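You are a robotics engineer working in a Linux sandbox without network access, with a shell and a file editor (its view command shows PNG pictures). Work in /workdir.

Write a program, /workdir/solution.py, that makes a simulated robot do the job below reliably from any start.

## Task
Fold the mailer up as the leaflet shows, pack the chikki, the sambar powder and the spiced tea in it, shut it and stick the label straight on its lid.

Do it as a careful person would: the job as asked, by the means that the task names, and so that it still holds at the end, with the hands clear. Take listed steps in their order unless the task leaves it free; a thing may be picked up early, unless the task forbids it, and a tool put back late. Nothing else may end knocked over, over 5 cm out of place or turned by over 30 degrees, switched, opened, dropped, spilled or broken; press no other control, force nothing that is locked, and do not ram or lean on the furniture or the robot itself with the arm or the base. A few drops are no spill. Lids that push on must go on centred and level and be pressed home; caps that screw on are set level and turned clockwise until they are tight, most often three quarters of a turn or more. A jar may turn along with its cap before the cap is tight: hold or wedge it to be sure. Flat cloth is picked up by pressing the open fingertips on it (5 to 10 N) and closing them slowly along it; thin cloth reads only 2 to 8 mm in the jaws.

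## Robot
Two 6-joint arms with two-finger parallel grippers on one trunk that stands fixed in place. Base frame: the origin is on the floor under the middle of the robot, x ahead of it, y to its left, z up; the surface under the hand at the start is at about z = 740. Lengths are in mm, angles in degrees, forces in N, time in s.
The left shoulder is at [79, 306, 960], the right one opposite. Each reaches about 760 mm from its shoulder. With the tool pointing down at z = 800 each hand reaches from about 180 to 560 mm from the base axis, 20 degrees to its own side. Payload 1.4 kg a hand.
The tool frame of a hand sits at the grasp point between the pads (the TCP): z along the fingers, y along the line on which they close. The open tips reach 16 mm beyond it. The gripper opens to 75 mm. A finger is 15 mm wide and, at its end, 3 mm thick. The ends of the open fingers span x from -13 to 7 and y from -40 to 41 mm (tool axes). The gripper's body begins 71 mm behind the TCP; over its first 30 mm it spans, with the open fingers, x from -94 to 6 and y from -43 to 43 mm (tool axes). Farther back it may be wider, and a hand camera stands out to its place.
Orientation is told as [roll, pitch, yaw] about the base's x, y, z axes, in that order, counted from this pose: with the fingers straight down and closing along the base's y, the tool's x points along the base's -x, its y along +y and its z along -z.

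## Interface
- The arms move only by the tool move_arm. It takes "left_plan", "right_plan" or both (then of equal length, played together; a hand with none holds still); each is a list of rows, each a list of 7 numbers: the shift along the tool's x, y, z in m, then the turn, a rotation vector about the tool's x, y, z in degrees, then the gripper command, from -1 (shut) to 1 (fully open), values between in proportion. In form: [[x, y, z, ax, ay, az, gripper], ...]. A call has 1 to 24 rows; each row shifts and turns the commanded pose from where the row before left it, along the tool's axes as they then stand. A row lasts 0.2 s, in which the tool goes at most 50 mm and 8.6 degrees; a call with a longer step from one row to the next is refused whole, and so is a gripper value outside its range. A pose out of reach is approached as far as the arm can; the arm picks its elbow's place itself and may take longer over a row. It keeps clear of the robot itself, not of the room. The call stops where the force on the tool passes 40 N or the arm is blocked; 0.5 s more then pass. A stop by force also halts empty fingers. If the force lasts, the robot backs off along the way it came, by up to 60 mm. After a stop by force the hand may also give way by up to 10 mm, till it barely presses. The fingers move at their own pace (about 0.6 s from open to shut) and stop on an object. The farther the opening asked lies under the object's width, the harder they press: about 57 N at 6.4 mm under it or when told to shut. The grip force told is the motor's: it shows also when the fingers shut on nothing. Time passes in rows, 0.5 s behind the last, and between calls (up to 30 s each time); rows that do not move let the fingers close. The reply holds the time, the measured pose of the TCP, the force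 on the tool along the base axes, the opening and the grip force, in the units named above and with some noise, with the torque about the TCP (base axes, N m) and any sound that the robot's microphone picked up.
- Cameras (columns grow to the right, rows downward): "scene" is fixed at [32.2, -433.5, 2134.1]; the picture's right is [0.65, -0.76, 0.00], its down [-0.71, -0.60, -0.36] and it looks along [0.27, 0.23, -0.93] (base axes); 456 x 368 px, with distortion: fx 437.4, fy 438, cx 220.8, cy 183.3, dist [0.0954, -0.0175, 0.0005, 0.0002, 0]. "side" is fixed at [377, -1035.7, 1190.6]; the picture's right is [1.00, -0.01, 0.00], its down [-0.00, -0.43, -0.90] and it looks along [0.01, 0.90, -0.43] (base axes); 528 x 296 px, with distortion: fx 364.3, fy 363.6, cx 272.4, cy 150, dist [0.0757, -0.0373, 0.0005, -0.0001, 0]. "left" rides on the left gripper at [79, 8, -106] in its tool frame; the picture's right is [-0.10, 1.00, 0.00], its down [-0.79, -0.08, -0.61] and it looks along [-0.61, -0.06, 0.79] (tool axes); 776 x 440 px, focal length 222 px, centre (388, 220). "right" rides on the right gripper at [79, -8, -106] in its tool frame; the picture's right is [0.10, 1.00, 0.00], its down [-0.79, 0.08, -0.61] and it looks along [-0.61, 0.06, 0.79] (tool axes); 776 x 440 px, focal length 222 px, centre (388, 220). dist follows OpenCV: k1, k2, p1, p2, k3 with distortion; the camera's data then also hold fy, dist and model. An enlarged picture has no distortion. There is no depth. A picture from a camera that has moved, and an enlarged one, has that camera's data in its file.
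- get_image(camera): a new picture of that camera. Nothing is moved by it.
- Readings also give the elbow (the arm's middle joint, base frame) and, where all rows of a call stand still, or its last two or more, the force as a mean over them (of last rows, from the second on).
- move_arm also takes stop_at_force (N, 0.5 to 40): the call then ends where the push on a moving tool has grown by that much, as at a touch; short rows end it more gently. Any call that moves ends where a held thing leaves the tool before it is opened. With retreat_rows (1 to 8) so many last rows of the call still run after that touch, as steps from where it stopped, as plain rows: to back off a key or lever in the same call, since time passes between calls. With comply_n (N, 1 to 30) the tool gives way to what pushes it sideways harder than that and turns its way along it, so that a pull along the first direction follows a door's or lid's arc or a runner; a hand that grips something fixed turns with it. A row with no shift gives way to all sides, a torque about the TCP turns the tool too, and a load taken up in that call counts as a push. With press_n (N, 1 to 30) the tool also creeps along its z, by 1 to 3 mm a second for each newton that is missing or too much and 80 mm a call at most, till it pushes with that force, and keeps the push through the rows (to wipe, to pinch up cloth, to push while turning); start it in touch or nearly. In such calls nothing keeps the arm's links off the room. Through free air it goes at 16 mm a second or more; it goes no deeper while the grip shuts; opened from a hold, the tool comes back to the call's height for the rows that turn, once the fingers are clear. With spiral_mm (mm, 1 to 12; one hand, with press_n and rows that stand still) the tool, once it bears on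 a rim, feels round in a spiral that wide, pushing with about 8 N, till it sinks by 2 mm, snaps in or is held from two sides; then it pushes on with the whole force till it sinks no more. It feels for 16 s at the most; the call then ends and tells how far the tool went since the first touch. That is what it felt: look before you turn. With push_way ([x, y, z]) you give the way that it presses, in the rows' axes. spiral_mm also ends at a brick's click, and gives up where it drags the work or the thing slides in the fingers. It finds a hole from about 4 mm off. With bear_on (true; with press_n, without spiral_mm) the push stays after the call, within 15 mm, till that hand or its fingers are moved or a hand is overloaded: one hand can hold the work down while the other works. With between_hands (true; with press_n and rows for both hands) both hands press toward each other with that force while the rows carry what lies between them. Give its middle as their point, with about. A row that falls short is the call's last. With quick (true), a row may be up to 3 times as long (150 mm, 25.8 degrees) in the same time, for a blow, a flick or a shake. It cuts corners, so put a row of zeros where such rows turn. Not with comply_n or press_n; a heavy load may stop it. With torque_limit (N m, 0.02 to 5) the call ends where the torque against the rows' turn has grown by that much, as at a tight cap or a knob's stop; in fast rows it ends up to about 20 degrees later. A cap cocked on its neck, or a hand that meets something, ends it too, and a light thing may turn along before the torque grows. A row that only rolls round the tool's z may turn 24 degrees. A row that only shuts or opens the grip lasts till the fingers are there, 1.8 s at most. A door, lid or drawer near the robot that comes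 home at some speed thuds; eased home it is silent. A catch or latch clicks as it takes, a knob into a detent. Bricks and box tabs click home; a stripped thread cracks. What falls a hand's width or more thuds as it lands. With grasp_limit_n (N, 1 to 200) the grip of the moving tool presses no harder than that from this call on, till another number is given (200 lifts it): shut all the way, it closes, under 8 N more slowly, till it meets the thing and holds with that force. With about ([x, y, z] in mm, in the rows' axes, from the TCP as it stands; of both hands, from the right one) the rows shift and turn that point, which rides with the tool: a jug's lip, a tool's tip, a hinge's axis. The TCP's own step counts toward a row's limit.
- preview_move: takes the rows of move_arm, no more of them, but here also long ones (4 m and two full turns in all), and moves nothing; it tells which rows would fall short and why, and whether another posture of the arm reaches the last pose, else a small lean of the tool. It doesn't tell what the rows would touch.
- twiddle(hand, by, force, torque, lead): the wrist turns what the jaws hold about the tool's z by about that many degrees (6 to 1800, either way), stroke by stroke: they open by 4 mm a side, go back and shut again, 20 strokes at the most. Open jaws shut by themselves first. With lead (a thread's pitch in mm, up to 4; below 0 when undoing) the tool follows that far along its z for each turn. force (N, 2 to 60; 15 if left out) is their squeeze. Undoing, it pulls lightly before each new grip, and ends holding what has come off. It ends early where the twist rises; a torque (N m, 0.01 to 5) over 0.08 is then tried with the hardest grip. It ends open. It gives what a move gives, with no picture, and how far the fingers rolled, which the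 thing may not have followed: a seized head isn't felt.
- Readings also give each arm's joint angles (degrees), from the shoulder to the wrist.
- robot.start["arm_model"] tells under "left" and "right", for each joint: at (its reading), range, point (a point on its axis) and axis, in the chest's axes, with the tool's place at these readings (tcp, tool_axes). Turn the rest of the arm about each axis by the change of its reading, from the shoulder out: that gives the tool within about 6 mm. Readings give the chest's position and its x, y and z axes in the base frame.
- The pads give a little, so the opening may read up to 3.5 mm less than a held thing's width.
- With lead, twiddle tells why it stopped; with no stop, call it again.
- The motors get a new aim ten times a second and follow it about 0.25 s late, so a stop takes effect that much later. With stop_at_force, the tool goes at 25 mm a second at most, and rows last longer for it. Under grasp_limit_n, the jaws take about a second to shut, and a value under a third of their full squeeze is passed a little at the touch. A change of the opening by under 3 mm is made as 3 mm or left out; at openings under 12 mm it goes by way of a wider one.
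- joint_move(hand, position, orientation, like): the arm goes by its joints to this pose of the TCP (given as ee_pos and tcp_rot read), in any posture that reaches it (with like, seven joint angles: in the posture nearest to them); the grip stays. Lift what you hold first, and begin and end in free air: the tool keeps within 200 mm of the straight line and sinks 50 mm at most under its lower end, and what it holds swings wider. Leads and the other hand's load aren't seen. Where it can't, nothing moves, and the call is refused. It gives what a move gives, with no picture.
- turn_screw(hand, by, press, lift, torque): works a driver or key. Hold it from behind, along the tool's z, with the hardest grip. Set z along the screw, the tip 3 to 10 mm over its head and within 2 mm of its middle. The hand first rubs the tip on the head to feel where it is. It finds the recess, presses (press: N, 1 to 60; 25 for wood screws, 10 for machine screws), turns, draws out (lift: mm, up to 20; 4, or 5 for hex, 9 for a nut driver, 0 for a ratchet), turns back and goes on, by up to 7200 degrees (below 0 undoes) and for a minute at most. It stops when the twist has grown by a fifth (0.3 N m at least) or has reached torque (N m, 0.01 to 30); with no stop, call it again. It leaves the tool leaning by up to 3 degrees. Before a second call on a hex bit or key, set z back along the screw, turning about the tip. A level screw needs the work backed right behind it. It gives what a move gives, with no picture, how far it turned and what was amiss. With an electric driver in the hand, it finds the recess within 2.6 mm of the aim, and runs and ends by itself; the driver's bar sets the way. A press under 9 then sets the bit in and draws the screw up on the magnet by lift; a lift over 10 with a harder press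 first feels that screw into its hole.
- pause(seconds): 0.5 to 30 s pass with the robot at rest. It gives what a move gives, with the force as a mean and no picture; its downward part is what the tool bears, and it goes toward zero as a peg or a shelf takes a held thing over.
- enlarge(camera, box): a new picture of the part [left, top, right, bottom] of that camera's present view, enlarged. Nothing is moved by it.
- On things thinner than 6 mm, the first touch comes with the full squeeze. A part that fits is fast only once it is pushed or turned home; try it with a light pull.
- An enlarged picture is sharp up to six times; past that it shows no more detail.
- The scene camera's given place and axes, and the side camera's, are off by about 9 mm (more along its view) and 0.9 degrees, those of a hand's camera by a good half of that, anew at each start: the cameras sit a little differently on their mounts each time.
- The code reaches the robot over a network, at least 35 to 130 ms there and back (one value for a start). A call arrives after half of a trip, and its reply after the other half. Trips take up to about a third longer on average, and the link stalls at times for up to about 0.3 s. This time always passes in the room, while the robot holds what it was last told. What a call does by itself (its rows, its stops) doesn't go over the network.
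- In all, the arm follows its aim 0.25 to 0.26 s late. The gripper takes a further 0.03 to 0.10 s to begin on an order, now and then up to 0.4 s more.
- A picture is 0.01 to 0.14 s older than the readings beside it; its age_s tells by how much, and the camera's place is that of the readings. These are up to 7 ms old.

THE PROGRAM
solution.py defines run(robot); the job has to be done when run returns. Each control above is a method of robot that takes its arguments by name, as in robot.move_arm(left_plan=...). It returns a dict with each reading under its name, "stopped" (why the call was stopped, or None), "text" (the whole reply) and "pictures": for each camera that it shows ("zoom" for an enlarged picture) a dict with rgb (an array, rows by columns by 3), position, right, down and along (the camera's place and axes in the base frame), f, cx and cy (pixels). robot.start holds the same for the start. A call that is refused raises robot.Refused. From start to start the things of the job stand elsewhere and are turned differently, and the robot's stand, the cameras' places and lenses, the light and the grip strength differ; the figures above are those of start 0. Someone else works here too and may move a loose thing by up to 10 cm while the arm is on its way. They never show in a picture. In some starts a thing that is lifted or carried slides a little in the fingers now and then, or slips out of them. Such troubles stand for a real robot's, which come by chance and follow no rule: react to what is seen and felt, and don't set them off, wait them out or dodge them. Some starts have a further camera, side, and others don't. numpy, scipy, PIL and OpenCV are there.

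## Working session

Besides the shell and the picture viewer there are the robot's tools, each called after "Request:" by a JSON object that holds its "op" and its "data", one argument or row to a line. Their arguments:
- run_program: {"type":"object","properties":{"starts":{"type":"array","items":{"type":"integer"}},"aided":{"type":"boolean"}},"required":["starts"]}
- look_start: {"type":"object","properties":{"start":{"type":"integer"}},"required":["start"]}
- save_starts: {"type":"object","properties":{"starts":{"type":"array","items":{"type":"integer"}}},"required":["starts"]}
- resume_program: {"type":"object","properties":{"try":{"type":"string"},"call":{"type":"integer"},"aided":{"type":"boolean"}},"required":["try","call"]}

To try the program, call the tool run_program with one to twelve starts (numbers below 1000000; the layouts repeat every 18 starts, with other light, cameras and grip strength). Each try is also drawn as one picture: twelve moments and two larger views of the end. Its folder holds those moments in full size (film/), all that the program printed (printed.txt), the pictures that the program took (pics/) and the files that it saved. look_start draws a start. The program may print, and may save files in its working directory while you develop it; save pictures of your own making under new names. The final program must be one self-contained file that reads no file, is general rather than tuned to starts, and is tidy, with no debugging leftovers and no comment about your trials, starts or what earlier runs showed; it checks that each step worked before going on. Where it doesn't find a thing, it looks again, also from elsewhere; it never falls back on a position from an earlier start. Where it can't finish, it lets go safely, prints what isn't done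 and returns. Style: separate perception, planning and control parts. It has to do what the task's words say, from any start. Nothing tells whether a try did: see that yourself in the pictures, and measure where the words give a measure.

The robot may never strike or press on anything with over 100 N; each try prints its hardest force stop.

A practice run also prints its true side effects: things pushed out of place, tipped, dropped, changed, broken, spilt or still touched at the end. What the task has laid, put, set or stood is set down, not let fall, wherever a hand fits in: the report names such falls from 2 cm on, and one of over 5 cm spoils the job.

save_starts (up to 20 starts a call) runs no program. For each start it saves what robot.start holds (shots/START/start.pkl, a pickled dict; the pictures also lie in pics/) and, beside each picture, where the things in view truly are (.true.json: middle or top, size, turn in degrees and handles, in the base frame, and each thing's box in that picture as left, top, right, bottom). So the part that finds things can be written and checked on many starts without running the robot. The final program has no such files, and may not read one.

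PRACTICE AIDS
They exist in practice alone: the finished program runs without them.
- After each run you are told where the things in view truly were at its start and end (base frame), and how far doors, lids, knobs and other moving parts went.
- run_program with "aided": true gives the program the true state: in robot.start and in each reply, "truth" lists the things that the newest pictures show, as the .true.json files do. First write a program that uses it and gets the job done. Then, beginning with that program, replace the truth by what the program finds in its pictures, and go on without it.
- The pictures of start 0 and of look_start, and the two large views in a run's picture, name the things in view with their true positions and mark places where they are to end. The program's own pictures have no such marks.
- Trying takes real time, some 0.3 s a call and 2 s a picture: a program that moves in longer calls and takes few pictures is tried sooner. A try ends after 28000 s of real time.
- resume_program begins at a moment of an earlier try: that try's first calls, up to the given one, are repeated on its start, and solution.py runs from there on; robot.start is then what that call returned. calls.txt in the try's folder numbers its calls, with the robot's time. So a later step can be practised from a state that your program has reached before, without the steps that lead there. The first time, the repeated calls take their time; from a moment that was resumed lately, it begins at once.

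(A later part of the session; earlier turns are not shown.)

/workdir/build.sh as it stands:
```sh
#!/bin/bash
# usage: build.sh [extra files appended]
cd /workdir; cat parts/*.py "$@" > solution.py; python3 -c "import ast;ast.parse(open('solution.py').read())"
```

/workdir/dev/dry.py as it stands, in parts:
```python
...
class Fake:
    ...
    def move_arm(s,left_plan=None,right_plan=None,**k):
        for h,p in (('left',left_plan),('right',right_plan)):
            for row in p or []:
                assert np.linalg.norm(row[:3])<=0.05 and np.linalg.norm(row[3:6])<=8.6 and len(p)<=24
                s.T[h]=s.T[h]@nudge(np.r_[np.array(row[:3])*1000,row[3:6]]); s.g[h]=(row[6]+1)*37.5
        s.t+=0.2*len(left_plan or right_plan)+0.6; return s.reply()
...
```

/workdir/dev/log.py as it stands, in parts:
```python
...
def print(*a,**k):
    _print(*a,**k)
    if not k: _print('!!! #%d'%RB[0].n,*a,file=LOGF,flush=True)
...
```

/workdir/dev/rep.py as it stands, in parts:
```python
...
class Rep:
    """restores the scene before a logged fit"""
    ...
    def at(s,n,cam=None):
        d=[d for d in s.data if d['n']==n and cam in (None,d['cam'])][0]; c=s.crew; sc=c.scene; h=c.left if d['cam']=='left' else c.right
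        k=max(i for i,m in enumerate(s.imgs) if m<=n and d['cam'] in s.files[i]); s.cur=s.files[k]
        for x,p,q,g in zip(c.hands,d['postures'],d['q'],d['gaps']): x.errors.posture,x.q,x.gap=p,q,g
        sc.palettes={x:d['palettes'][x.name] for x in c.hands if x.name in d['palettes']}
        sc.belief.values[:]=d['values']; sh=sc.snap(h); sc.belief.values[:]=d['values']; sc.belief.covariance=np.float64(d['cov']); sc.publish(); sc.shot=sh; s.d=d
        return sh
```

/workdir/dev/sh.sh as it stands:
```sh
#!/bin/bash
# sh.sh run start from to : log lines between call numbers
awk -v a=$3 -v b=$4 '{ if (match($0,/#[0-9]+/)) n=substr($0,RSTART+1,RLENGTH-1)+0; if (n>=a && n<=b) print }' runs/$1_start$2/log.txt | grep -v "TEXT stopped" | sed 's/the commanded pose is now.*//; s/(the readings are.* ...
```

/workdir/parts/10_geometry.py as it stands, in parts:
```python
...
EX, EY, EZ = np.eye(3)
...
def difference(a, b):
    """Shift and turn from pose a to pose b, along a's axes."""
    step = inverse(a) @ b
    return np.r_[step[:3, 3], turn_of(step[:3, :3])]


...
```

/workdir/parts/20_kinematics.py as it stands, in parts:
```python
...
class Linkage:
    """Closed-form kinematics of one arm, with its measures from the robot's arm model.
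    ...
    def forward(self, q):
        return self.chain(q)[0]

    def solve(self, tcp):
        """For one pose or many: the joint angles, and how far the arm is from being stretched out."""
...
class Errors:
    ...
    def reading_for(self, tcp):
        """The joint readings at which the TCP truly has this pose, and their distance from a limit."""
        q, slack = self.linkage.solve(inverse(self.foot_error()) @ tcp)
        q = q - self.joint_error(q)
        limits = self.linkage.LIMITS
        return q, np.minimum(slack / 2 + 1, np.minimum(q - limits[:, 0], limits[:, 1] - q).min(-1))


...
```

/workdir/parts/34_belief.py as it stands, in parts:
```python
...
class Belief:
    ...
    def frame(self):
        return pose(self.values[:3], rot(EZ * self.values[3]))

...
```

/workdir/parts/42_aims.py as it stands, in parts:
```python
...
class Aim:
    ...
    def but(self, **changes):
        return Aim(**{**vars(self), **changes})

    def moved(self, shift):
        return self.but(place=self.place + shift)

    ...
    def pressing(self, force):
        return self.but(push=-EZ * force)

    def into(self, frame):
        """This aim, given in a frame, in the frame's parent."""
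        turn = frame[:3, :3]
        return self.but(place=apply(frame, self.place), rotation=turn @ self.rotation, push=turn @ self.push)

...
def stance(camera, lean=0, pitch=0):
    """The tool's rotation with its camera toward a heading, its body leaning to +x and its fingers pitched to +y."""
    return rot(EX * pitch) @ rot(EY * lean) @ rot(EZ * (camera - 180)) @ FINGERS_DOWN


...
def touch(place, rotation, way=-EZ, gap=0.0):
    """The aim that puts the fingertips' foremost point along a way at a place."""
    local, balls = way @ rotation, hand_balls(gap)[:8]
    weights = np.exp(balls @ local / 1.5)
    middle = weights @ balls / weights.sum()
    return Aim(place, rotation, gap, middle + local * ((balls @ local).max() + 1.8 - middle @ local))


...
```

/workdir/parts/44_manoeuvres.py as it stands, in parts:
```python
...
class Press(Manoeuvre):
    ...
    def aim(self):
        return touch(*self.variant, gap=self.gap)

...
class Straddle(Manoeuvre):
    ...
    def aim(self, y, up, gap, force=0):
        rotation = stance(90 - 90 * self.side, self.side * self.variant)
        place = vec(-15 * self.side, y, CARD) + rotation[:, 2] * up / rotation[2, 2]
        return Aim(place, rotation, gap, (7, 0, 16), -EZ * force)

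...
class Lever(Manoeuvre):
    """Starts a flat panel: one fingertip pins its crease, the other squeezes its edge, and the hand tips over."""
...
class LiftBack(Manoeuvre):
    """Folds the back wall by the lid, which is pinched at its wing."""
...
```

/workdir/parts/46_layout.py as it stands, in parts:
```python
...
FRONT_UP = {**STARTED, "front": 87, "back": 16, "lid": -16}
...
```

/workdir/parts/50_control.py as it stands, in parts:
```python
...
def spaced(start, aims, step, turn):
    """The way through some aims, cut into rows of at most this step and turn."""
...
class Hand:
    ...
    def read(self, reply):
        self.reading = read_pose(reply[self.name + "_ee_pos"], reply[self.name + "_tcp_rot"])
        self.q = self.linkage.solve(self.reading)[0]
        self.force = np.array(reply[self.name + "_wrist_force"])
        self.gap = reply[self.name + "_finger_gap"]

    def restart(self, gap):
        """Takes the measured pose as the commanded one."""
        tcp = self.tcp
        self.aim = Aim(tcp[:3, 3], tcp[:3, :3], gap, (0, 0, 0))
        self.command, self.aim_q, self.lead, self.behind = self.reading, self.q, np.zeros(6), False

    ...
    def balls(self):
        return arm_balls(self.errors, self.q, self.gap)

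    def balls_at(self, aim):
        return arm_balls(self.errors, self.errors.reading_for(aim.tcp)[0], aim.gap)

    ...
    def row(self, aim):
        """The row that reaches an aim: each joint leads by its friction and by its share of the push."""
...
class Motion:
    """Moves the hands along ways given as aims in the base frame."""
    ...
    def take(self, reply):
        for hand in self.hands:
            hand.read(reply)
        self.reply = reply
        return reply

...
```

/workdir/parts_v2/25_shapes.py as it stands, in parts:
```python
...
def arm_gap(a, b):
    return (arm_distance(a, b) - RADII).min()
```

```bash
cd /workdir; cat > /tmp/a.py <<'E'
exec(open('/workdir/dev/rep.py').read())
import re
def lead(h,aim):
    h.aim_q=h.errors.reading_for(aim.tcp)[0]; h.lead*=0
    for _ in range(30): h.row(aim)
    d=difference(h.linkage.forward(h.aim_q),h.command); return 'lead %.0f mm %.1f deg'%(np.linalg.norm(d[:3]),np.linalg.norm(d[3:])), h.linkage.solve(h.command)[0]-h.aim_q
for S in (1,2,3,4,12,13,15):
    r=Rep('083_start%d'%S); L=open(r.D+'log.txt').read().split('\n')
    for i,l in enumerate(L):
        if 'start_panel L back' in l:
            j=[k for k in range(i,i+12) if 'look' in L[k]][0]; n=int(re.search(r'#(\d+)',L[j])[1]); r.at(n); c=r.crew
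            lv=Lever(c.left,c.angles,'back'); lv.variant=-1
            print(S,n,c.frame[:2,3],*lead(c.left,lv.aim(45,57,44,19,pull=7).into(c.frame)),[x[:60] for x in L[j:j+8] if 'STOP' in x or '-112.   61.    3' in x][:1])
    m=LiftBack(c.left,FRONT_UP); m.variant=(0,20,32)
    print('   lift',[lead(c.left,m.aim(sh,32).into(c.frame))[0] for sh in m.LIFTS[2]])
E
python /tmp/a.py; grep -h -B4 "blocked" runs/083_start{3,4}/log.txt | grep -E " go |STOP" | sed 's/  */ /g' | cut -c1-150
```

```text
1 97 [393.88  -2.75] lead 139 mm 25.3 deg [ -1.1    6.16   4.64  13.61 -10.47  -5.19] []
1 107 [396.26  -3.83] lead 139 mm 25.3 deg [ -1.11   6.19   4.64  13.58 -10.48  -5.16] ["#111 STOP move_arm ['left_plan'] stopped in row 19 (left han"]
1 118 [402.04  -2.34] lead 142 mm 25.7 deg [ -1.09   6.28   4.72  13.92 -10.27  -5.18] ["#122 STOP move_arm ['left_plan'] stopped in row 19 (left han"]
   lift ['lead 63 mm 14.2 deg', 'lead 76 mm 15.9 deg', 'lead 81 mm 16.6 deg', 'lead 82 mm 16.7 deg']
2 127 [346.08  13.1 ] lead 125 mm 23.8 deg [ -0.95   5.43   4.26  13.   -11.14  -6.14] ['     #131 go L [-112.   61.    3.] e [  4.2 -10.9  -4.4] tri']
   lift ['lead 62 mm 14.2 deg', 'lead 73 mm 15.8 deg', 'lead 78 mm 16.5 deg', 'lead 79 mm 16.6 deg']
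3 1371 [370.47  24.57] lead 125 mm 25.2 deg [ -1.01   5.68   4.37  13.52 -10.58  -2.24] ['     #1375 go L [-112.   61.    3.] e [-9.2 -2.8  0.7] trim ']
   lift ['lead 60 mm 13.3 deg', 'lead 71 mm 15.0 deg', 'lead 77 mm 15.7 deg', 'lead 77 mm 15.9 deg']
4 114 [374.37   2.15] lead 143 mm 27.0 deg [-0.94  6.19  4.83 15.3  -8.46 -2.95] ["#118 STOP move_arm ['left_plan'] stopped in row 19 (left han"]
   lift ['lead 58 mm 13.3 deg', 'lead 69 mm 14.7 deg', 'lead 74 mm 15.3 deg', 'lead 74 mm 15.4 deg']
12 167 [351.78  10.09] lead 114 mm 22.6 deg [ -1.08   5.31   3.94  10.89 -12.61  -4.27] ['     #171 go L [-112.   61.    3.] e [-2.7 -4.4 -3.7] trim [']
   lift ['lead 63 mm 13.8 deg', 'lead 75 mm 15.6 deg', 'lead 81 mm 16.4 deg', 'lead 81 mm 16.5 deg']
13 126 [418.56  -4.35] lead 169 mm 31.5 deg [-0.68  7.17  5.56 18.45 -7.3  -1.98] ["#130 STOP move_arm ['left_plan'] stopped in row 19 (left han"]
   lift ['lead 57 mm 13.0 deg', 'lead 70 mm 14.6 deg', 'lead 75 mm 15.1 deg', 'lead 75 mm 15.1 deg']
15 119 [373.9  -18.27] lead 138 mm 26.0 deg [ -1.04   6.1    4.59  13.83 -12.13  -5.11] ['     #123 go L [-112.   61.    3.] e [ 2.3 -6.4 -4.1] trim [']
   lift ['lead 66 mm 14.5 deg', 'lead 78 mm 16.4 deg', 'lead 84 mm 17.2 deg', 'lead 85 mm 17.3 deg']
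 #1517 go L [-101.7 121.3 93.9] e [-1.3 1.5 -1.4] trim [0. 0. 0.] F [ 0. -1.2 0.1] g2.0 back=49 w-=35
 #1518 go L [-102.6 57.9 111.4] e [-2.7 10.2 -1. ] trim [0. 0. 0.] F [-1.4 7.5 4.1] g2.0 back=83 w-=31 lid=-12
#1520 STOP move_arm ['left_plan'] stopped in row 4 (left hand): the arm was blocked; the commanded pose is now the measured one
 #1657 go L [-102.6 57.9 111.4] e [-0.7 5.9 1.2] trim [0. 0. 0.] F [0.1 6.9 5.1] g2.0 back=86 w-=29 lid=-13
 #1659 go L [-102.6 27. 103.8] e [-1.4 7.6 6.7] trim [ 0. -9.4 -1.7] F [-1.4 7.1 7.1] g2.3 back=102 lid=-16
#1661 STOP move_arm ['left_plan'] stopped in row 4 (left hand): the arm was blocked; the commanded pose is now the measured one
 #115 go L [-112. 61. 13.] e [0.7 2.3 1.4] trim [-0.5 -1.6 0. ] F [ 0.7 3.4 -0.4] g65.6 
 #116 go L [-112. 75.6 2.2] e [-1.9 -1.5 -3.1] trim [-0.5 -1.6 0. ] F [-0.1 -0.4 19. ] g65.6 
 #117 go L [-112. 72.6 2.4] e [-1.8 -1. -2.9] trim [-0.5 -1.6 0. ] F [ 1.3 1.5 17. ] g59.6 
#118 STOP move_arm ['left_plan'] stopped in row 19 (left hand): the arm was blocked; the commanded pose is now the measured one
 #155 go L [-102.6 27. 103.8] e [-2.2 5.9 -2.2] trim [ 0. -1.9 -0.3] F [0.1 6.4 5.4] g2.2 back=111 lid=-28
 #157 go L [-102.6 5.9 92.2] e [-3.9 3.7 -2. ] trim [ 0. -9.3 -4.9] F [2. 7.2 7.5] g2.2 o-=0 back=126 w-=32 lid=-35
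#159 STOP move_arm ['left_plan'] stopped in row 4 (left hand): the arm was blocked; the commanded pose is now the measured one
```

```bash
cd /workdir; cat > /tmp/a.py <<'E'
exec(open('/workdir/dev/rep.py').read())
import re
def lead(h,aim):
    h.aim_q=h.errors.reading_for(aim.tcp)[0]; h.lead*=0
    for _ in range(30): h.row(aim)
    d=difference(h.linkage.forward(h.aim_q),h.command); return 'lead %.0f mm %.1f deg'%(np.linalg.norm(d[:3]),np.linalg.norm(d[3:])), h.linkage.solve(h.command)[0]-h.aim_q,h.aim_q
for S,n in ((1,158),(4,158),(2,160),(15,160),(12,200)):
    r=Rep('083_start%d'%S); n=max(d['n'] for d in r.data if d['n']<=n); r.at(n); c=r.crew
    m=LiftBack(c.left,FRONT_UP); m.variant=(0,20,32)
    for sh in m.LIFTS[2][1::2]: print(S,sh,*lead(c.left,m.aim(sh,32).into(c.frame)))
print(Linkage.LIMITS)
E
python /tmp/a.py; grep -l "was blocked" runs/0[0-7]*/*.txt | head -20; grep -h "was blocked" runs/0[0-7]*/*.txt | cut -c1-200 | head -10
```

```text
1 (122, -44, 30) lead 77 mm 16.1 deg [-0.88  2.44  2.99 10.1  -0.76 -0.85] [-16.65  11.77 135.92 -14.54 -34.62  11.62]
1 (148, -55, 30) lead 84 mm 17.0 deg [-0.32  2.76  2.67 11.32  0.41 -0.56] [-23.56  10.92 155.79 -46.23 -24.76  12.74]
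4 (122, -44, 30) lead 72 mm 15.1 deg [-0.82  2.3   2.94  9.7   0.2  -0.21] [-14.4    9.35 139.48 -10.56 -37.93  16.54]
4 (148, -55, 30) lead 78 mm 16.0 deg [-0.3   2.57  2.57 10.84  1.31  0.03] [-21.11   8.81 159.63 -43.31 -28.59  17.23]
2 (122, -44, 30) lead 73 mm 15.8 deg [-0.7   2.23  2.99  9.91 -0.25 -1.06] [-16.21   5.58 141.79 -12.15 -37.59  17.6 ]
2 (148, -55, 30) lead 78 mm 16.5 deg [-0.26  2.45  2.65 10.97  0.77 -0.76] [-21.81   3.43 163.08 -45.39 -30.01  17.5 ]
15 (122, -44, 30) lead 78 mm 16.4 deg [-0.76  2.56  3.02 10.1  -0.17 -1.19] [-20.13  16.01 130.36  -6.87 -35.63  28.33]
15 (148, -55, 30) lead 84 mm 17.2 deg [-0.28  2.86  2.69 11.15  0.88 -1.03] [-24.72  13.89 151.8  -39.93 -28.74  29.03]
12 (122, -44, 30) lead 75 mm 15.6 deg [-0.81  2.23  2.95  9.99 -0.64 -0.67] [-17.78   5.2  144.89 -13.17 -32.    16.07]
12 (148, -55, 30) lead 81 mm 16.5 deg [-0.3   2.48  2.57 11.29  0.34 -0.51] [-25.94   5.65 164.41 -45.98 -21.03  16.58]
[[-140.  140.]
 [ -88.  118.]
 [   2.  175.]
 [ -88.   88.]
 [ -88.   88.]
 [-118.  118.]]
runs/040_start10/log.txt
#112 None l aim [-122.9   67.1  108.2] is [-122.9   67.1  108.2] F [ 0.5  1.9 -0.7] o1 g2.1/59 stopped in row 4 (left hand): the arm was blocked; the commanded pose is now the measured  M[373, 1, 747]
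HALT stopped in row 4 (left hand): the arm was blocked; the commanded pose is now the measured one
```

```bash
cd /workdir; cat > dev/x_block.py <<'E'
LOGF=open('log.txt','w'); np.set_printoptions(precision=1,suppress=True,linewidth=200)
def P(*a): print(*a,file=LOGF,flush=True)
def run(robot):
    m=Motion(robot); h=m.left
    def go(*aims,**k):
        rows=spaced(h.aim,aims,k.pop('step',35),6); r=m.take(robot.move_arm(left_plan=[h.row(a) for a in rows[:24]]))
        d=difference(h.reading,h.command); dq=h.linkage.solve(h.command)[0]-h.q
        P(len(rows),'push',h.aim.push,'lead %.0f mm %.1f deg'%(np.linalg.norm(d[:3]),np.linalg.norm(d[3:])),dq,'F',h.force,'z%.0f'%h.reading[2,3],r['stopped'])
        if r['stopped']: h.restart(0)
        return r['stopped']
    for spot,R,lat,nrow in (((400,60),stance(180),0,1),((400,60),stance(180,-45),0,1),((400,60),stance(180,-45),0,4),((400,60),stance(180,0,45),0,1),((400,60),stance(180),0.45,1),((300,100),stance(180),-0.45,1),((400,60),stance(180,-45),0,0)):
        P('==',spot,R[:,2],lat,nrow)
        a=touch((*spot,743),R); m.go(h,[h.aim.pressing(0),h.aim.pressing(0).moved(EZ*40)]); m.go(h,[a.moved(EZ*40)]); m.go(h,[a.moved(EZ*5),a])
        if nrow:
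            for f in range(10,36,2):
                if go(*[a.but(push=(0,lat*f,-f))]*nrow): break
        else:
            for f in (14,18,22,26,30):
                if go(a.pressing(f)): break
                go(a)
    m.go(h,[h.aim.pressing(0),h.aim.pressing(0).moved(EZ*40)])
E
./build.sh dev/x_block.py
```

```text
(no output)
```

Request:
{"op": "run_program", "data": {
  "starts": [10]
}}

```text
start 10: the program ran to its end; ended at 121 s after 97 calls; force stops 3, the hardest at 40 N; side effects: none; picture: runs/084_start10/film.png
truly, at the start (base frame, mm): mailer middle [391.0, -20.0, 741.0], turned -73.0 degrees; chikki middle [373.0, -516.0, 749.0], turned -139.0 degrees; mailer inside top [395.0, -19.0, 743.0], turned -73.0 degrees; sambar powder middle [370.0, 331.0, 751.0], turned 179.0 degrees; spiced tea middle [294.0, -304.0, 751.0], turned -154.0 degrees; label middle [545.0, -311.0, 815.0], turned -74.0 degrees; mailer right front ear middle [341.0, -162.0, 741.0], turned to -0.0 degrees (shut 90.0, open 0.0); mailer right wall top middle [439.0, -178.0, 741.0], turned to 0.0 degrees (shut 90.0, open 0.0); mailer right inner wall middle [449.0, -210.0, 741.0], turned to 0.0 degrees (shut 90.0, open 0.0); mailer right outer wall middle [429.0, -144.0, 741.0], turned to -0.0 degrees (shut 90.0, open 0.0); mailer left inner wall middle [333.0, 170.0, 741.0], turned to 0.0 degrees (shut 90.0, open 0.0); mailer front wall middle [304.0, -46.0, 741.0], turned to 0.0 degrees (shut 90.0, open 0.0); mailer left wall top middle [343.0, 138.0, 741.0], turned to 0.0 degrees (shut 90.0, open 0.0); mailer right back ear middle [511.0, -110.0, 741.0], turned to 0.0 degrees (shut 90.0, open 0.0); label feeder middle [581.0, -300.0,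 777.0], turned -74.0 degrees; mailer left outer wall middle [353.0, 104.0, 741.0], turned to -0.0 degrees (shut 90.0, open 0.0)
truly, at the end (base frame, mm): mailer middle [402.0, -32.0, 741.0], turned -72.0 degrees; chikki middle [373.0, -516.0, 749.0], turned -139.0 degrees; mailer inside top [406.0, -31.0, 743.0], turned -72.0 degrees; sambar powder middle [370.0, 331.0, 751.0], turned 179.0 degrees; spiced tea middle [294.0, -304.0, 751.0], turned -154.0 degrees; label middle [545.0, -311.0, 815.0], turned -74.0 degrees; mailer left outer wall middle [363.0, 92.0, 742.0], turned to 0.1 degrees (shut 90.0, open 0.0); mailer left wall top middle [352.0, 125.0, 742.0], turned to 1.2 degrees (shut 90.0, open 0.0); mailer left back ear middle [451.0, 111.0, 742.0], turned to 0.1 degrees (shut 90.0, open 0.0); mailer left inner wall middle [342.0, 158.0, 742.0], turned to -0.0 degrees (shut 90.0, open 0.0); mailer left front ear middle [281.0, 57.0, 742.0], turned to 0.0 degrees (shut 90.0, open 0.0); mailer back wall middle [489.0, -4.0, 742.0], turned to 0.0 degrees (shut 90.0, open 0.0); mailer front wall middle [316.0, -59.0, 742.0], turned to 0.1 degrees (shut 90.0, open 0.0); mailer left lid wing middle [541.0, 128.0, 742.0], turned to 0.0 degrees (shut 90.0, open 0.0); mailer lid middle [573.0, 22.0, 742.0], turned to -0.0 degrees (shut 90.0, open 0.0); mailer right outer wall middle [441.0, -156.0, 742.0], turned to 0.0 degrees (shut 90.0, open 0.0)
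truly, parts that move: mailer right front ear turns from 90 (shut) to 0 (open) degrees: -0 at the start, -0 to -0 on the way, 0 at the end; mailer right wall top turns from 90 (shut) to 0 (open) degrees: 0 at the start, 0 to 0 on the way, 0 at the end; mailer right inner wall turns from 90 (shut) to 0 (open) degrees: 0 at the start, 0 to 0 on the way, 0 at the end; mailer right outer wall turns from 90 (shut) to 0 (open) degrees: -0 at the start, -0 to -0 on the way, 0 at the end; mailer left inner wall turns from 90 (shut) to 0 (open) degrees: 0 at the start, 0 to 0 on the way, -0 at the end; mailer front wall turns from 90 (shut) to 0 (open) degrees: 0 at the start, 0 to 0.1 on the way, 0.1 at the end; mailer left wall top turns from 90 (shut) to 0 (open) degrees: 0 at the start, 0 to 2.3 on the way, 1.2 at the end; mailer right back ear turns from 90 (shut) to 0 (open) degrees: 0 at the start, 0 to 0 on the way, 0 at the end
```

```bash
cd /workdir; sed 's/  */ /g; s/; the commanded.*//' runs/084_start10/log.txt | cut -c1-170 | awk '/==/{if(p)print p2"\n"p1"\n"p; print; p="";p1="";p2="";next}{p2=p1;p1=p;p=$0}END{print p2"\n"p1"\n"p}'
```

```text
== (400, 60) [ 0. 0. -1.] 0 1
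1 push [ 0. 0. -30.] lead 82 mm 7.2 deg [ 0.1 8.7 3.6 -6. 3.5 -0.1] F [ 1.2 0. 29.8] z755 None
1 push [ 0. 0. -32.] lead 85 mm 7.6 deg [-0.2 8.8 4. -6.4 4.1 -0.3] F [ 0.5 -0.4 30.8] z753 None
1 push [ 0. 0. -34.] lead 88 mm 7.8 deg [-0. 9.1 4.3 -6.8 4.3 -0.2] F [-1.3 0.8 32.6] z751 None
== (400, 60) [ 0.7 0. -0.7] 0 1
1 push [ 0. 0. -26.] lead 138 mm 26.9 deg [ 0. 7.1 3.5 15.7 -6.7 -0.3] F [-1.1 0. 23.6] z750 None
1 push [ 0. 0. -28.] lead 148 mm 28.9 deg [ 0.1 7.4 3.7 16.9 -7.4 -0.3] F [-0.6 3.4 26. ] z749 None
1 push [ 0. 0. -30.] lead 177 mm 34.6 deg [ 0.2 8.7 4.8 19.8 -9.4 -0.1] F [ 0.3 -0.2 1.9] z761 stopped in row 1 (left hand): the arm was blocked (hand on something outsid
== (400, 60) [ 0.7 0. -0.7] 0 4
4 push [ 0. 0. -28.] lead 139 mm 25.7 deg [ 0.6 8.6 3.9 12.7 -6.8 -0.9] F [-7. 2.7 33.6] z749 None
4 push [ 0. 0. -30.] lead 149 mm 27.8 deg [ 0.6 9.1 4.1 14. -7.4 -1.1] F [-6.1 2.3 35.3] z749 None
4 push [ 0. 0. -32.] lead 175 mm 33.3 deg [ 0.8 10.5 4.6 17.4 -9.4 -1. ] F [-0.9 -0.7 1.8] z760 stopped in row 3 (left hand): the force on the tool passed its limit at 40
== (400, 60) [ 0. 0.7 -0.7] 0 1
1 push [ 0. 0. -16.] lead 92 mm 8.0 deg [ 1.1 13.8 -7.3 -0.7 -5.3 -3.4] F [ 2.5 -5.5 29.4] z759 None
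1 push [ 0. 0. -18.] lead 94 mm 8.6 deg [ 1.1 13.7 -6.8 -0.9 -5.8 -3.5] F [ 2.1 -5.4 29. ] z755 None
1 push [ 0. 0. -20.] lead 109 mm 10.9 deg [ 1.4 14.8 -6.3 -2.4 -8.3 -4.3] F [ 3. -2.8 2.7] z765 stopped in row 1 (left hand): the arm was blocked (hand on something outsi
== (400, 60) [ 0. 0. -1.] 0.45 1
1 push [ 0. 11.7 -26. ] lead 113 mm 21.1 deg [ 2.4 7.6 5. 3.3 13.9 3.4] F [ 2.9 -9. 28.7] z751 None
1 push [ 0. 12.6 -28. ] lead 120 mm 22.6 deg [ 2.5 8.1 5.6 3.2 14.9 3.6] F [-1. -8.4 31.9] z750 None
1 push [ 0. 13.5 -30. ] lead 142 mm 27.1 deg [ 2.6 9.7 6.6 3.7 18.4 4.3] F [ 1.1 -1.5 0.1] z760 stopped in row 1 (left hand): the arm was blocked (hand on something outsi
== (300, 100) [ 0. 0. -1.] -0.45 1
1 push [ 0. -13.5 -30. ] lead 64 mm 13.0 deg [ -2.1 4.7 0.5 -16.8 -5.9 -2.6] F [-1.1 13.6 29.1] z757 None
1 push [ 0. -14.4 -32. ] lead 67 mm 13.8 deg [ -2.2 5. 0.6 -18. -6.3 -2.7] F [-3.3 14.3 31.2] z757 None
1 push [ 0. -15.3 -34. ] lead 71 mm 14.6 deg [ -2.4 5.3 0.6 -19. -6.7 -3. ] F [-0.8 13.2 32.9] z757 None
== (400, 60) [ 0.7 0. -0.7] 0 0
11 push [ 0. 0. -26.] lead 141 mm 27.3 deg [-0.2 6.5 4.1 15.8 -7.2 -0.3] F [ 0.6 -0.3 23.7] z749 None
11 push [0. 0. 0.] lead 9 mm 2.3 deg [-0.4 -0.2 -0.1 2.3 -0.9 -0.1] F [ 0.7 -0.4 -0.6] z758 None
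12 push [ 0. 0. -30.] lead 177 mm 34.6 deg [-0.2 8.1 5.3 19.8 -9.9 -0.1] F [0.3 0.5 0.9] z759 stopped in row 12 (left hand): the arm was blocked (hand on something outsid
```

```bash
cd /workdir; grep -h "blocked" runs/084_start10/log.txt | sed 's/.*stopped in/stopped in/' | cut -c1-200 | head -2; for S in 2 12 13 15 4; do echo "-- $S"; awk '/fold_back/{f=1} f&&/fold_ear/{exit} f' runs/083_start$S/log.txt | grep -E " go L|STOP|->" | sed 's/  */ /g; s/\[ /[/g; s/ \]/]/g; s/; the comm.*//' | tail -9 | cut -c1-150; done
```

```text
stopped in row 1 (left hand): the arm was blocked (hand on something outside); the commanded pose is now the measured one
stopped in row 1 (left hand): the arm was blocked (hand on something outside); the commanded pose is now the measured one
-- 2
 #166 go L [-102.6 27. 103.8] e [0.8 0.1 2.1] trim [0. -8.3 -1.5] F [-3.1 6. 9.5] g2.2 back=111 lid=-29
 #168 go L [-102.6 5.9 92.2] e [-0.7 -9.8 -3.1] trim [0. -15.8 -6.2] F [0.3 6.3 10.7] g2.2 back=136 lid=-46 be-=-3
 #170 go L [-102.6 -5.7 82.5] e [-0.7 0.9 7.4] trim [0. -16.4 -6.9] F [-3.9 7.3 15.] g2.2 back=134 lid=-42 w-=33
 #172 go L [-102.6 -5.7 82.5] e [-0.8 0.4 7.3] trim [0. -22. -15.8] F [-3.4 6.4 14.8] g2.2 
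 #174 go L [-102.6 -5.7 82.5] e [-1. 0.1 7.3] trim [0. -27.4 -24.4] F [-4. 5.6 14.1] g2.2 
 #176 go L [-102.6 -5.7 82.5] e [-0.8 -0.1 7.2] trim [0. -30. -30.] F [-5.1 5.8 16.2] g2.2 
 #179 go L [-105. 86.1 105.6] e [-2.1 18.9 8.1] trim [0. 0. 0.] F [-0.1 -7.5 -0.9] g2.0 back=66 lid=-20 w-=1 front=95
 #180 go L [-147.4 99.7 128.3] e [15.8 36. -7.8] trim [0. 0. 0.] F [2.3 -2.8 -0.6] g29.9 back=69 w-=12 front=89
 -> E(342 14 -86) T(353 5 -88 t0) front=88/89 back=66/69 lid=-11/-20 fe+=-3/-2 t+=3/-1 i+=11/14 fe-=-3/-2 w-=12/12 t-=5/-1 i-=11/16
-- 12
 #236 go L [-102.6 27. 103.8] e [0.4 -0.7 -3.7] trim [-1.3 7.4 3.6] F [2.8 6.1 2.7] g2.1 lid=-43 back=122
 #238 go L [-102.6 5.9 92.2] e [-0.2 2.3 -1.1] trim [-1.3 6.9 3.4] F [2.6 5.2 5.1] g2.1 lid=-45 back=134
 #240 go L [-102.6 -5.7 82.5] e [0.1 8. 4.7] trim [-1.3 4.6 0.8] F [-1.3 1.2 15.2] g2.1 w-=31 lid=-43 back=137 be-=-2
 #242 go L [-102.6 -5.7 82.5] e [0.2 5.6 1.7] trim [-1.3 0.5 -5.8] F [-2.9 -0.1 16.7] g2.1 lid=-45 back=139 be-=-5
 #244 go L [-102.6 -5.7 82.5] e [-0.5 2.9 -2.2] trim [-1.3 -2.9 -11.3] F [-5.1 -1.1 17.4] g2.1 lid=-47 back=141 be-=-10
 #246 go L [-102.6 -5.7 82.5] e [-0.2 1.2 -4.3] trim [-1.3 -5.1 -14.8] F [-7.5 -2. 19.] g2.1 lid=-50 back=144 be-=-15
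 #249 go L [-105. 86.1 105.6] e [0.8 0.6 0.7] trim [0. 0. 0.] F [1. -6.9 0.5] g2.1 w-=0 lid=-28 back=87 be-=-9 flap=-12
 #250 go L [-144.4 101.9 131.9] e [0.7 0.6 -0.6] trim [0. 0. 0.] F [1.6 -6.5 -0.6] g30.1 w-=10 back=81
 -> E(356 11 -82) T(353 12 -83 t0) front=86/88 back=81/81 lid=-29/-28 flap=-2/-12 be+=-6/0 i+=14/18 be-=-5/-9 w-=15/10 t-=3/0 i-=11/16
-- 13
 #140 go L [4.3 -45. 43.] e [-2.8 -1.2 -1.7] trim [0. 0. 0.] F [-4.4 -4.7 1.3] g75.1 
 #141 go L [15. -52. 3.] e [-5.7 -2.8 -0.6] trim [0. 0. 0.] F [-3.2 -3.9 4.7] g74.8 
 #142 go L [15. -59. 3.] e [-3.7 2.1 -0.9] trim [0. 0. 0.] F [1.2 1.1 17.1] g2.2 front=89
 -> E(416 -9 -95) T(408 5 -94 t0) front=88/89 back=72/70 lid=-29/-28 flap=0/-20 fe+=-3/-1 be+=-9/-12 w+=11/9 i+=13/14 be-=-11/1 t-=8/0 i-=12/19
-- 15
 #158 go L [-102.6 27. 103.8] e [0.1 1.2 3.8] trim [0. -8. -1.4] F [-1.2 8.3 4.6] g2.0 back=110 lid=-27
 #160 go L [-102.6 5.9 92.2] e [-0.6 -9.3 -2.6] trim [0. -16.6 -6.8] F [-0.3 5.6 7.4] g2.0 back=137 be-=-5 lid=-46
 #162 go L [-102.6 -5.7 82.5] e [-1.8 -5.9 2.5] trim [0. -17.7 -8.] F [-1.1 1.6 14.5] g2.0 back=139 be-=-8 w-=32 lid=-43
 #164 go L [-102.6 -5.7 82.5] e [-1.3 -6.5 1.4] trim [0. -20.9 -13.2] F [-4.9 -0.5 16.8] g2.0 front=88 back=140 be-=-12
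 #166 go L [-102.6 -5.7 82.5] e [-1.2 -8.1 -0.5] trim [0. -23.5 -17.2] F [-5.1 -1. 18.8] g2.0 back=143 be-=-16 lid=-45
 #168 go L [-102.6 -5.7 82.5] e [-1.4 -9.7 -3.3] trim [0. -25.5 -20.5] F [-7.3 -2. 19.3] g2.0 back=144 be-=-21
 #171 go L [-105. 86.1 105.6] e [-3.5 1.1 0.7] trim [0. 0. 0.] F [-1.3 1.5 -0.8] g2.0 back=85 be-=-13 w-=1 lid=-27 flap=-12
 #173 go L [-147.4 99.7 128.3] e [3.8 51.6 -17.6] trim [0. 0. 0.] F [0.2 1.3 -0.1] g30.0 back=68 w-=9 lid=-30
 -> E(383 -17 -91) T(369 -20 -92 t0) front=86/88 back=69/68 lid=-30/-30 flap=0/-12 fe+=-10/-9 be+=-9/0 i+=12/14 fe-=-11/-9 be-=-9/-13 w-=12/9 i-=16/17
-- 4
 #189 go L [-102.6 27. 103.8] e [2.1 -0.3 -1.8] trim [-0.8 -0.3 -0.5] F [4.2 6.9 2.2] g2.2 back=119 lid=-38
 #191 go L [-102.6 5.9 92.2] e [1.5 -0.8 -2.3] trim [-0.8 -2.4 -1.8] F [1.8 2. 5.9] g2.2 back=136 be-=-2 lid=-45
 #193 go L [-102.6 -5.7 82.5] e [0.3 2.6 3.] trim [-0.8 -3.2 -2.8] F [1.1 2.8 12.5] g2.2 back=138 be-=-6 lid=-41
 #195 go L [-102.6 -5.7 82.5] e [0.8 1.9 2.3] trim [-0.8 -6.8 -8.4] F [-0.6 1.2 13.4] g2.2 be-=-7 w-=31
 #197 go L [-102.6 -5.7 82.5] e [0.3 0.9 1.1] trim [-0.8 -10.1 -13.7] F [-2.3 -0.3 13.8] g2.2 back=140 be-=-10
 #199 go L [-102.6 -5.7 82.5] e [0.3 -0.3 -0.3] trim [-0.8 -13.1 -18.5] F [-2.3 -0.8 15.2] g2.2 be-=-13 lid=-43
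 #202 go L [-105. 86.1 105.6] e [3.3 3. 2.1] trim [0. 0. 0.] F [2.2 -5.8 0.] g2.2 back=87 be-=-3 w-=0 lid=-27 flap=-19
 #203 go L [-150.7 96.5 123.] e [0.1 16.9 -8.8] trim [0. 0. 0.] F [2.3 -6.6 0.5] g30.1 back=78 w-=10
 -> E(370 -11 -90) T(380 -7 -88 t0) front=87/89 back=81/78 lid=-28/-27 flap=-13/-19 t+=3/-1 i+=9/14 be-=-2/-3 w-=11/10 t-=3/0 i-=11/14
```

```bash
cd /workdir; cat parts/20_kinematics.py parts/25_shapes.py; cat > /tmp/a.py <<'E'
exec(open('/workdir/dev/rep.py').read())
for S,n in ((15,170),(2,178),(4,201),(12,248)):
    r=Rep('083_start%d'%S); n=max(d['n'] for d in r.data if d['n']<=n); r.at(n); c=r.crew
    m=LiftBack(c.left,FRONT_UP); m.variant=(0,20,32); print(S,c.frame[:2,3],'R q',c.right.q)
    for a in (m.aim((148,-55,30),32,0,0),m.aim((120,-42,15),32,0,0),m.aim(m.END,32,0,0),m.aim(m.END,32,30,0,50)):
        a=a.into(c.frame); q,mar=c.left.errors.reading_for(a.tcp); print('   ',q,'%.0f'%mar,'arm gap %.0f'%arm_gap(c.right.balls(),c.left.balls_at(a)),a.place)
    d=[d for d in r.data if d['n']>n][0]; print('   next look',d['n'],d['q'][0])
E
python /tmp/a.py; dev/sh.sh 083 15 168 200
```

```text
# ============================================================================
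# The arms' kinematics
# ============================================================================

class Linkage:
    """Closed-form kinematics of one arm, with its measures from the robot's arm model.

    The six angles are: swing, shoulder, elbow, wrist pitch, wrist yaw, roll.
    """

    LIMITS = np.array([[-140, 140], [-88, 118], [2, 175], [-88, 88], [-88, 88], [-118, 118]], float)

    def __init__(self, model, chest):
        used = [i for i, (low, high) in enumerate(model["range"]) if high > low]
        point, axis = np.array(model["point"])[used] + chest, np.array(model["axis"])[used]
        tcp, (tool_x, _, tool_z) = np.array(model["tcp"]) + chest, np.array(model["tool_axes"])
        self.foot = vec(point[0, 0], point[0, 1], point[1, 2])
        self.offset = np.linalg.norm(point[1, :2] - point[0, :2])
        self.upper = np.linalg.norm(point[2] - point[1])
        self.fore = np.linalg.norm(point[3] - point[2])
        bend = np.arccos(unit(point[2] - point[1]) @ unit(point[3] - point[2]))
        self.crank = model["at"][used[2]] - np.degrees(bend)
        wrist = point[4] - axis[4] * ((point[4] - point[3]) @ axis[4])
        self.wrist = np.linalg.norm(wrist - point[3])
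        self.tool = vec((tcp - wrist) @ tool_x, 0, (tcp - wrist) @ tool_z)

    def chain(self, q):
        """For one posture or many: the TCP's pose, and a point and the axis of each joint."""
        swing, shoulder_angle, elbow_angle, pitch, yaw, roll = q.T[..., None]
        out, side = EX * cosd(swing) + EY * sind(swing), EY * cosd(swing) - EX * sind(swing)
        fore, pitch = shoulder_angle + elbow_angle - self.crank, shoulder_angle + elbow_angle + pitch - 90
        ahead, above = out * cosd(pitch) - EZ * sind(pitch), out * sind(pitch) + EZ * cosd(pitch)
        shoulder = self.foot + self.offset * out
        elbow = shoulder + self.upper * (out * sind(shoulder_angle) + EZ * cosd(shoulder_angle))
        knuckle = elbow + self.fore * (out * sind(fore) + EZ * cosd(fore))
        wrist = knuckle + self.wrist * ahead
        z, across = ahead * cosd(yaw) + side * sind(yaw), side * cosd(yaw) - ahead * sind(yaw)
        axes = np.stack([across * sind(roll) - above * cosd(roll), across * cosd(roll) + above * sind(roll), z], -1)
        points = np.stack([self.foot + 0 * out, shoulder, elbow, knuckle, wrist, wrist], -2)
        return pose(wrist + axes @ self.tool, axes), points, np.stack([EZ + 0 * out, side, side, side, above, z], -2)

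    def forward(self, q):
        return self.chain(q)[0]

    def solve(self, tcp):
        """For one pose or many: the joint angles, and how far the arm is from being stretched out."""
        x, y, z, place = (tcp[..., :3, column] for column in range(4))
        reach = (place - tcp[..., :3, :3] @ self.tool - self.foot).T
        swing = heading(reach)
        out = np.multiply.outer(cosd(swing), EX) + np.multiply.outer(sind(swing), EY)
        pitch = heading((dot(z, out), -z[..., 2]))
        above = (out.T * sind(pitch)).T + np.multiply.outer(cosd(pitch), EZ)
        u = np.hypot(reach[0], reach[1]) - self.offset - self.wrist * cosd(pitch)
        v = reach[2] + self.wrist * sind(pitch)
        cosine = (u * u + v * v - self.upper ** 2 - self.fore ** 2) / (2 * self.upper * self.fore)
        bend = np.degrees(np.arccos(np.clip(cosine, -1, 1)))
        shoulder = heading((v, u)) - heading((self.upper + self.fore * cosd(bend), self.fore * sind(bend)))
        elbow = bend + self.crank
        yaw = np.degrees(np.arcsin(np.clip(z[..., 1] * cosd(swing) - z[..., 0] * sind(swing), -1, 1)))
        roll = heading((-dot(x, above), dot(y, above)))
        q = np.stack([swing, shoulder, elbow, pitch + 90 - shoulder - elbow, yaw, roll], -1)
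        return q, self.upper + self.fore - np.hypot(u, v)


class Errors:
    """How an arm and its camera truly differ from their readings."""

    # joint zeros, the foot's pose, sag per metre of lever, the camera's pose on the hand, the last posture's own part
    SPREAD = np.r_[1, 1, 1, 2.5, 2.5, 3, [4] * 3, [0.7] * 3, [1.5] * 4, [6] * 3, [0.6] * 3, [0.25] * 3, [0.6] * 3]
    MOUNT, LOCAL = slice(16, 22), slice(22, 28)

    def __init__(self, linkage, mount):
        self.linkage, self.mount, self.values = linkage, mount, np.zeros(len(self.SPREAD))
        self.posture = np.zeros(6)

    def likeness(self, q):
        """How much of what was seen at the last posture holds at this one."""
        return np.exp(-((q - self.posture) ** 2).sum(-1) / (2 * 45 ** 2))

    def joint_error(self, q):
        tcp, points, axes = self.linkage.chain(q)
        lever = (tcp[..., :3, :] @ vec(-40, 0, -110, 1))[..., None, :] - points
        torque = (lever[..., 0] * axes[..., 1] - lever[..., 1] * axes[..., 0]) / 1000
        local = np.multiply.outer(self.likeness(q), self.values[self.LOCAL])
        return self.values[:6] + np.r_[0, self.values[12:16], 0] * torque + local

    def foot_error(self):
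        return pose(self.values[6:9]) @ turned(self.linkage.foot, self.values[9:12])

    def true_tcp(self, q):
        return self.foot_error() @ self.linkage.forward(q + self.joint_error(q))

    def true_mount(self):
        return pose(self.mount[:3, 3] + self.values[16:19], rot(self.values[19:22]) @ self.mount[:3, :3])

    def reading_for(self, tcp):
        """The joint readings at which the TCP truly has this pose, and their distance from a limit."""
        q, slack = self.linkage.solve(inverse(self.foot_error()) @ tcp)
        q = q - self.joint_error(q)
        limits = self.linkage.LIMITS
        return q, np.minimum(slack / 2 + 1, np.minimum(q - limits[:, 0], limits[:, 1] - q).min(-1))


def read_pose(position, angles):
    """Pose of a position and [roll, pitch, yaw] as the robot tells them."""
    return pose(position, rot(EZ * angles[2]) @ rot(EY * angles[1]) @ rot(EX * angles[0]) @ FINGERS_DOWN)


def told_angles(tcp):
    r = tcp[:3, :3] @ FINGERS_DOWN
    return [heading((r[2, 2], r[2, 1])), heading((np.hypot(r[0, 0], r[1, 0]), -r[2, 0])), heading(r[:, 0])]


# ============================================================================
# The room that a hand takes up, as balls in its tool frame
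# ============================================================================

def make_hand_balls():
    """Rows of x, y, z, radius and the side (0 for the body) that a ball moves to as the jaws open."""
    balls = []
    for back in (2, 6, 11, 17, 24, 32, 41, 51, 62):
        radius = np.interp(back, (0, 20, 40, 55, 68), (3, 9, 15, 20, 25)) / 2
        heel = np.interp(back, (0, 20, 40, 55, 68), (-8, -23, -45, -68, -95))
        for x in np.linspace(7 - radius, heel + radius, 2 + int((7 - heel) / (2.2 * radius + 3))):
            balls += [(x, s * radius, 16 - back, radius, s) for s in SIDES]
    balls += [(x, y, -73, 13, 0) for x in (-7, -32, -57, -82) for y in (-37, -12, 12, 37)]
    balls += [(-44, 0, z, 33, 0) for z in (-105, -135, -165, -195)]
    balls += [(x, 0, z, 11, 0) for x, z in ((0, -125), (20, -128), (40, -131), (62, -131))]
    return np.array(balls + [(88, 0, -118, 22, 0)], float)


HAND_BALLS = make_hand_balls()
RADII = np.r_[HAND_BALLS[:, 3], 33, 33, 33, 42, 38, 36, 36, 36, 38, 45]
STOUT = RADII > 4


def hand_balls(gap):
    return HAND_BALLS[:, :3] + np.outer(HAND_BALLS[:, 4], EY) * gap / 2


def arm_balls(errors, q, gap):
    """For one posture or many: the centres of balls (of RADII) that cover a hand, its wrist and its forearm."""
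    tcp, points, axes = errors.linkage.chain(q + errors.joint_error(q))
    elbow, knuckle, wrist, above = points[..., 2, :], points[..., 3, :], points[..., 4, :], axes[..., 4, :]
    links = [wrist + above * 35, wrist + above * 65, (wrist + knuckle) / 2 + above * 45]
    links += [knuckle + (elbow - knuckle) * part for part in (0, 0.15, 0.3, 0.45, 0.6, 0.8, 1)]
    hand = hand_balls(gap) @ np.swapaxes(tcp[..., :3, :3], -1, -2) + tcp[..., None, :3, 3]
    return apply(errors.foot_error(), np.concatenate([hand, np.stack(links, -2)], -2))


def arm_distance(points, balls):
    """How far points lie from an arm in one posture or several; the slim ends of its fingers are left out."""
    centres, flat = balls[..., STOUT, :].reshape(-1, 3), points.reshape(-1, 3)
    least = np.full(len(flat), np.inf, np.float32)
    x, y, z = np.float32(flat.T)
    for (a, b, c), radius in zip(np.float32(centres), itertools.cycle(np.float32(RADII[STOUT]))):
        np.minimum(least, np.sqrt((x - a) ** 2 + (y - b) ** 2 + (z - c) ** 2) - radius, out=least)
    return least.reshape(points.shape[:-1])


def arm_gap(a, b):
    return (arm_distance(a, b) - RADII).min()
15 [381.53 -19.18] R q [ 47.71  40.24 103.11  30.04   7.99 -36.62]
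    [-25.1   14.05 151.63 -40.05 -28.43  28.77] 23 arm gap 12 [377.23  83.47 818.81]
    [-16.38  23.63 118.34   9.94 -48.64  47.27] 39 arm gap 28 [416.07  84.75 840.34]
    [-12.22  63.08  51.65  81.15 -60.09  78.56] 7 arm gap 102 [469.    84.65 841.89]
    [ -7.06  71.12  31.57 102.1  -58.28  88.69] -14 arm gap 119 [483.22 126.87 864.6 ]
   next look 174 [ -7.09  72.71  28.59  88.03 -58.39  88.34]
2 [341.85  12.76] R q [ 55.55  38.64 104.62  24.25   4.41 -36.  ]
    [-23.05   2.63 164.36 -46.57 -28.31  16.1 ] 11 arm gap 9 [330.54 114.89 823.46]
    [-11.88  12.59 132.46   2.44 -50.34  36.32] 38 arm gap 26 [369.21 118.81 844.98]
    [ -7.14  47.82  79.83  64.5  -61.51  68.42] 24 arm gap 100 [422.03 122.33 846.54]
    [ -1.31  51.03  69.52  81.26 -59.3   79.48] 7 arm gap 117 [433.33 165.41 869.25]
   next look 182 [ -1.09  51.89  68.9   81.72 -59.35  79.54]
4 [369.21 -11.62] R q [ 50.43  34.01 113.19  11.64  13.3  -39.28]
    [-19.53  12.23 153.46 -38.56 -33.92  21.34] 22 arm gap 29 [362.26  90.89 822.6 ]
    [-10.49  22.08 120.35  11.   -54.26  40.22] 34 arm gap 50 [401.06  93.17 844.12]
    [ -6.23  60.13  57.6   79.67 -65.56  71.4 ] 8 arm gap 107 [453.98  94.43 845.67]
    [ -0.97  65.94  42.03  98.39 -63.66  81.54] -10 arm gap 134 [467.1  137.   868.38]
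   next look 204 [  1.51  62.89  53.4   86.98 -70.46  84.55]
12 [355.75  11.18] R q [ 51.49  35.9  110.83  19.81  13.24 -44.95]
    [-25.26   5.72 164.26 -45.86 -21.26  16.83] 11 arm gap 29 [335.49 111.91 821.31]
    [-11.55  12.43 135.31  -0.04 -47.29  34.7 ] 40 arm gap 51 [373.67 119.23 842.84]
    [ -5.13  45.15  85.56  60.04 -62.36  66.32] 26 arm gap 108 [425.97 127.38 844.39]
    [  0.89  47.63  76.38  77.77 -60.74  78.68] 10 arm gap 133 [433.43 171.3  867.1 ]
   next look 251 [ -1.39  49.03  70.43  81.16 -55.75  76.66]
 #168 go L [-102.6 -5.7 82.5] e [-1.4 -9.7 -3.3] trim [0. -25.5 -20.5] F [-7.3 -2. 19.3] g2.0 back=144 be-=-21
 #169 look R True q0.68/70 d [-0.2 0.1 0.] E(381 -20 -91) T(369 -19 -92 t0) be-=0/-21
 #171 go L [-105. 86.1 105.6] e [-3.5 1.1 0.7] trim [0. 0. 0.] F [-1.3 1.5 -0.8] g2.0 back=85 be-=-13 w-=1 lid=-27 flap=-12
 #173 go L [-147.4 99.7 128.3] e [3.8 51.6 -17.6] trim [0. 0. 0.] F [0.2 1.3 -0.1] g30.0 back=68 w-=9 lid=-30
 #174 look L True q0.63/228 d [2.8 -1.4 -0.7] E(383 -17 -91) T(369 -20 -92 t0) back=69/68 lid=-30/-30 flap=0/-12 be+=-9/0
 -> E(383 -17 -91) T(369 -20 -92 t0) front=86/88 back=69/68 lid=-30/-30 flap=0/-12 fe+=-10/-9 be+=-9/0 i+=12/14 fe-=-11/-9 be-=-9/-13 w-=12/9 i-=16/17
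== #174 t325 cpu49 fold_ear R fe+
 choose EarFold R 0.75 (15,1) 
 #175 go R [9.4 -64.2 95.5] e [-1.5 0.8 -1.6] trim [0. 0. 0.] F [-0.6 -0.1 -1.1] g24.1 front=85
 choose Press L 1.30 ([-140. -40. 3.],t12>90,c-39) 
 park R
 #178 go L [-140. -40. 11.] e [-0.4 -1.3 -2.3] trim [0.3 1.1 1.8] F [-0.4 0.7 2.8] g0.0 be+=-13
 #179 go L [-140. -40. 3.] e [-0.4 2.3 -1.5] trim [0.3 1.1 1.8] F [-1.2 1.9 15.4] g0.0 
 #182 look R True q0.82/166 d [3. 2. -0.5] E(382 -16 -91) T(370 -20 -92 t0) flap=0/-12
 #183 go R [141.6 -67.2 71.1] e [-0.2 -2.7 -5.5] trim [0.2 2.2 4.4] F [0.3 -3.1 0.7] g21.1 
 #184 go R [132.6 -66.2 37.3] e [-0.6 -0.4 -1.3] trim [0.5 2.4 5.] F [-0.9 -0.6 1.5] g21.1 
 #185 go R [132.6 -66.2 37.3] e [-0.8 3. -0.7] trim [0.5 2.4 5.] F [-0.5 0.8 0.5] g2.0 fe+=4 front=87
 #185 grip 2.0
 #186 go R [63.1 -41.1 39.5] e [2.8 -1.8 0.6] trim [0.5 2.4 5.] F [-3. 1.7 -1.4] g2.0 fe+=145 front=83
 #187 go R [62.8 -41.6 39.4] e [2.8 -2.3 0.4] trim [0.5 2.4 5.] F [-2.3 1.2 -1.] g2.0 
 #189 go R [96.1 -24.3 41.1] e [0.4 -2.5 -0.2] trim [0.5 2.4 5.] F [-1.7 1.3 -1.1] g2.0 fe+=88
 #190 go R [96.6 -16. 90.4] e [-0.5 3. 1.4] trim [0.5 2.4 5.] F [-3.5 4.9 -0.1] g20.1 fe+=85
 #191 look R True q0.73/322 d [-0.7 2. -1.] E(382 -16 -92) T(369 -20 -93 t0) flap=0/-12 fe+=0/85
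 -> E(382 -16 -92) T(369 -20 -93 t0) front=87/84 back=68/68 lid=-31/-30 flap=0/-12 fe+=0/85 be+=-12/-13 i+=12/14 fe-=-9/-9 be-=-12/-12 w-=11/10 i-=16/17
== #191 t369 cpu53 fold_ear R fe+
 choose EarFold R 1.16 (15,1) 
 #193 look R True q0.80/178 d [-0.2 0.1 -0.4] E(382 -17 -92) T(369 -20 -93 t0) flap=0/-12 fe+=0/85
 #194 go R [141.9 -60.6 70.9] e [-1.3 -1.8 -4.8] trim [1. 1.4 3.8] F [1.7 0.2 1.3] g20.1 
 #195 go R [133. -60.8 37.] e [0.3 -1.2 -0.9] trim [0.9 2. 4.3] F [0.7 -0.3 1.6] g20.1 
 #196 go R [133. -60.8 37.] e [-0.2 -0.1 -0.4] trim [0.9 2. 4.3] F [1.2 -0.2 0.6] g0.0 
!!! #196 folding an ear: the fingers shut on nothing
 #197 go R [150.7 -60.4 109.7] e [1.3 3.3 1.7] trim [0.9 2. 4.3] F [-0.7 0.5 -0.9] g0.0 
 #198 go L [-138.9 -26.9 76.4] e [-0. 2. 2.8] trim [0.3 1.1 1.8] F [0.1 -0.1 -0.2] g0.0 
 park L
 park R
```

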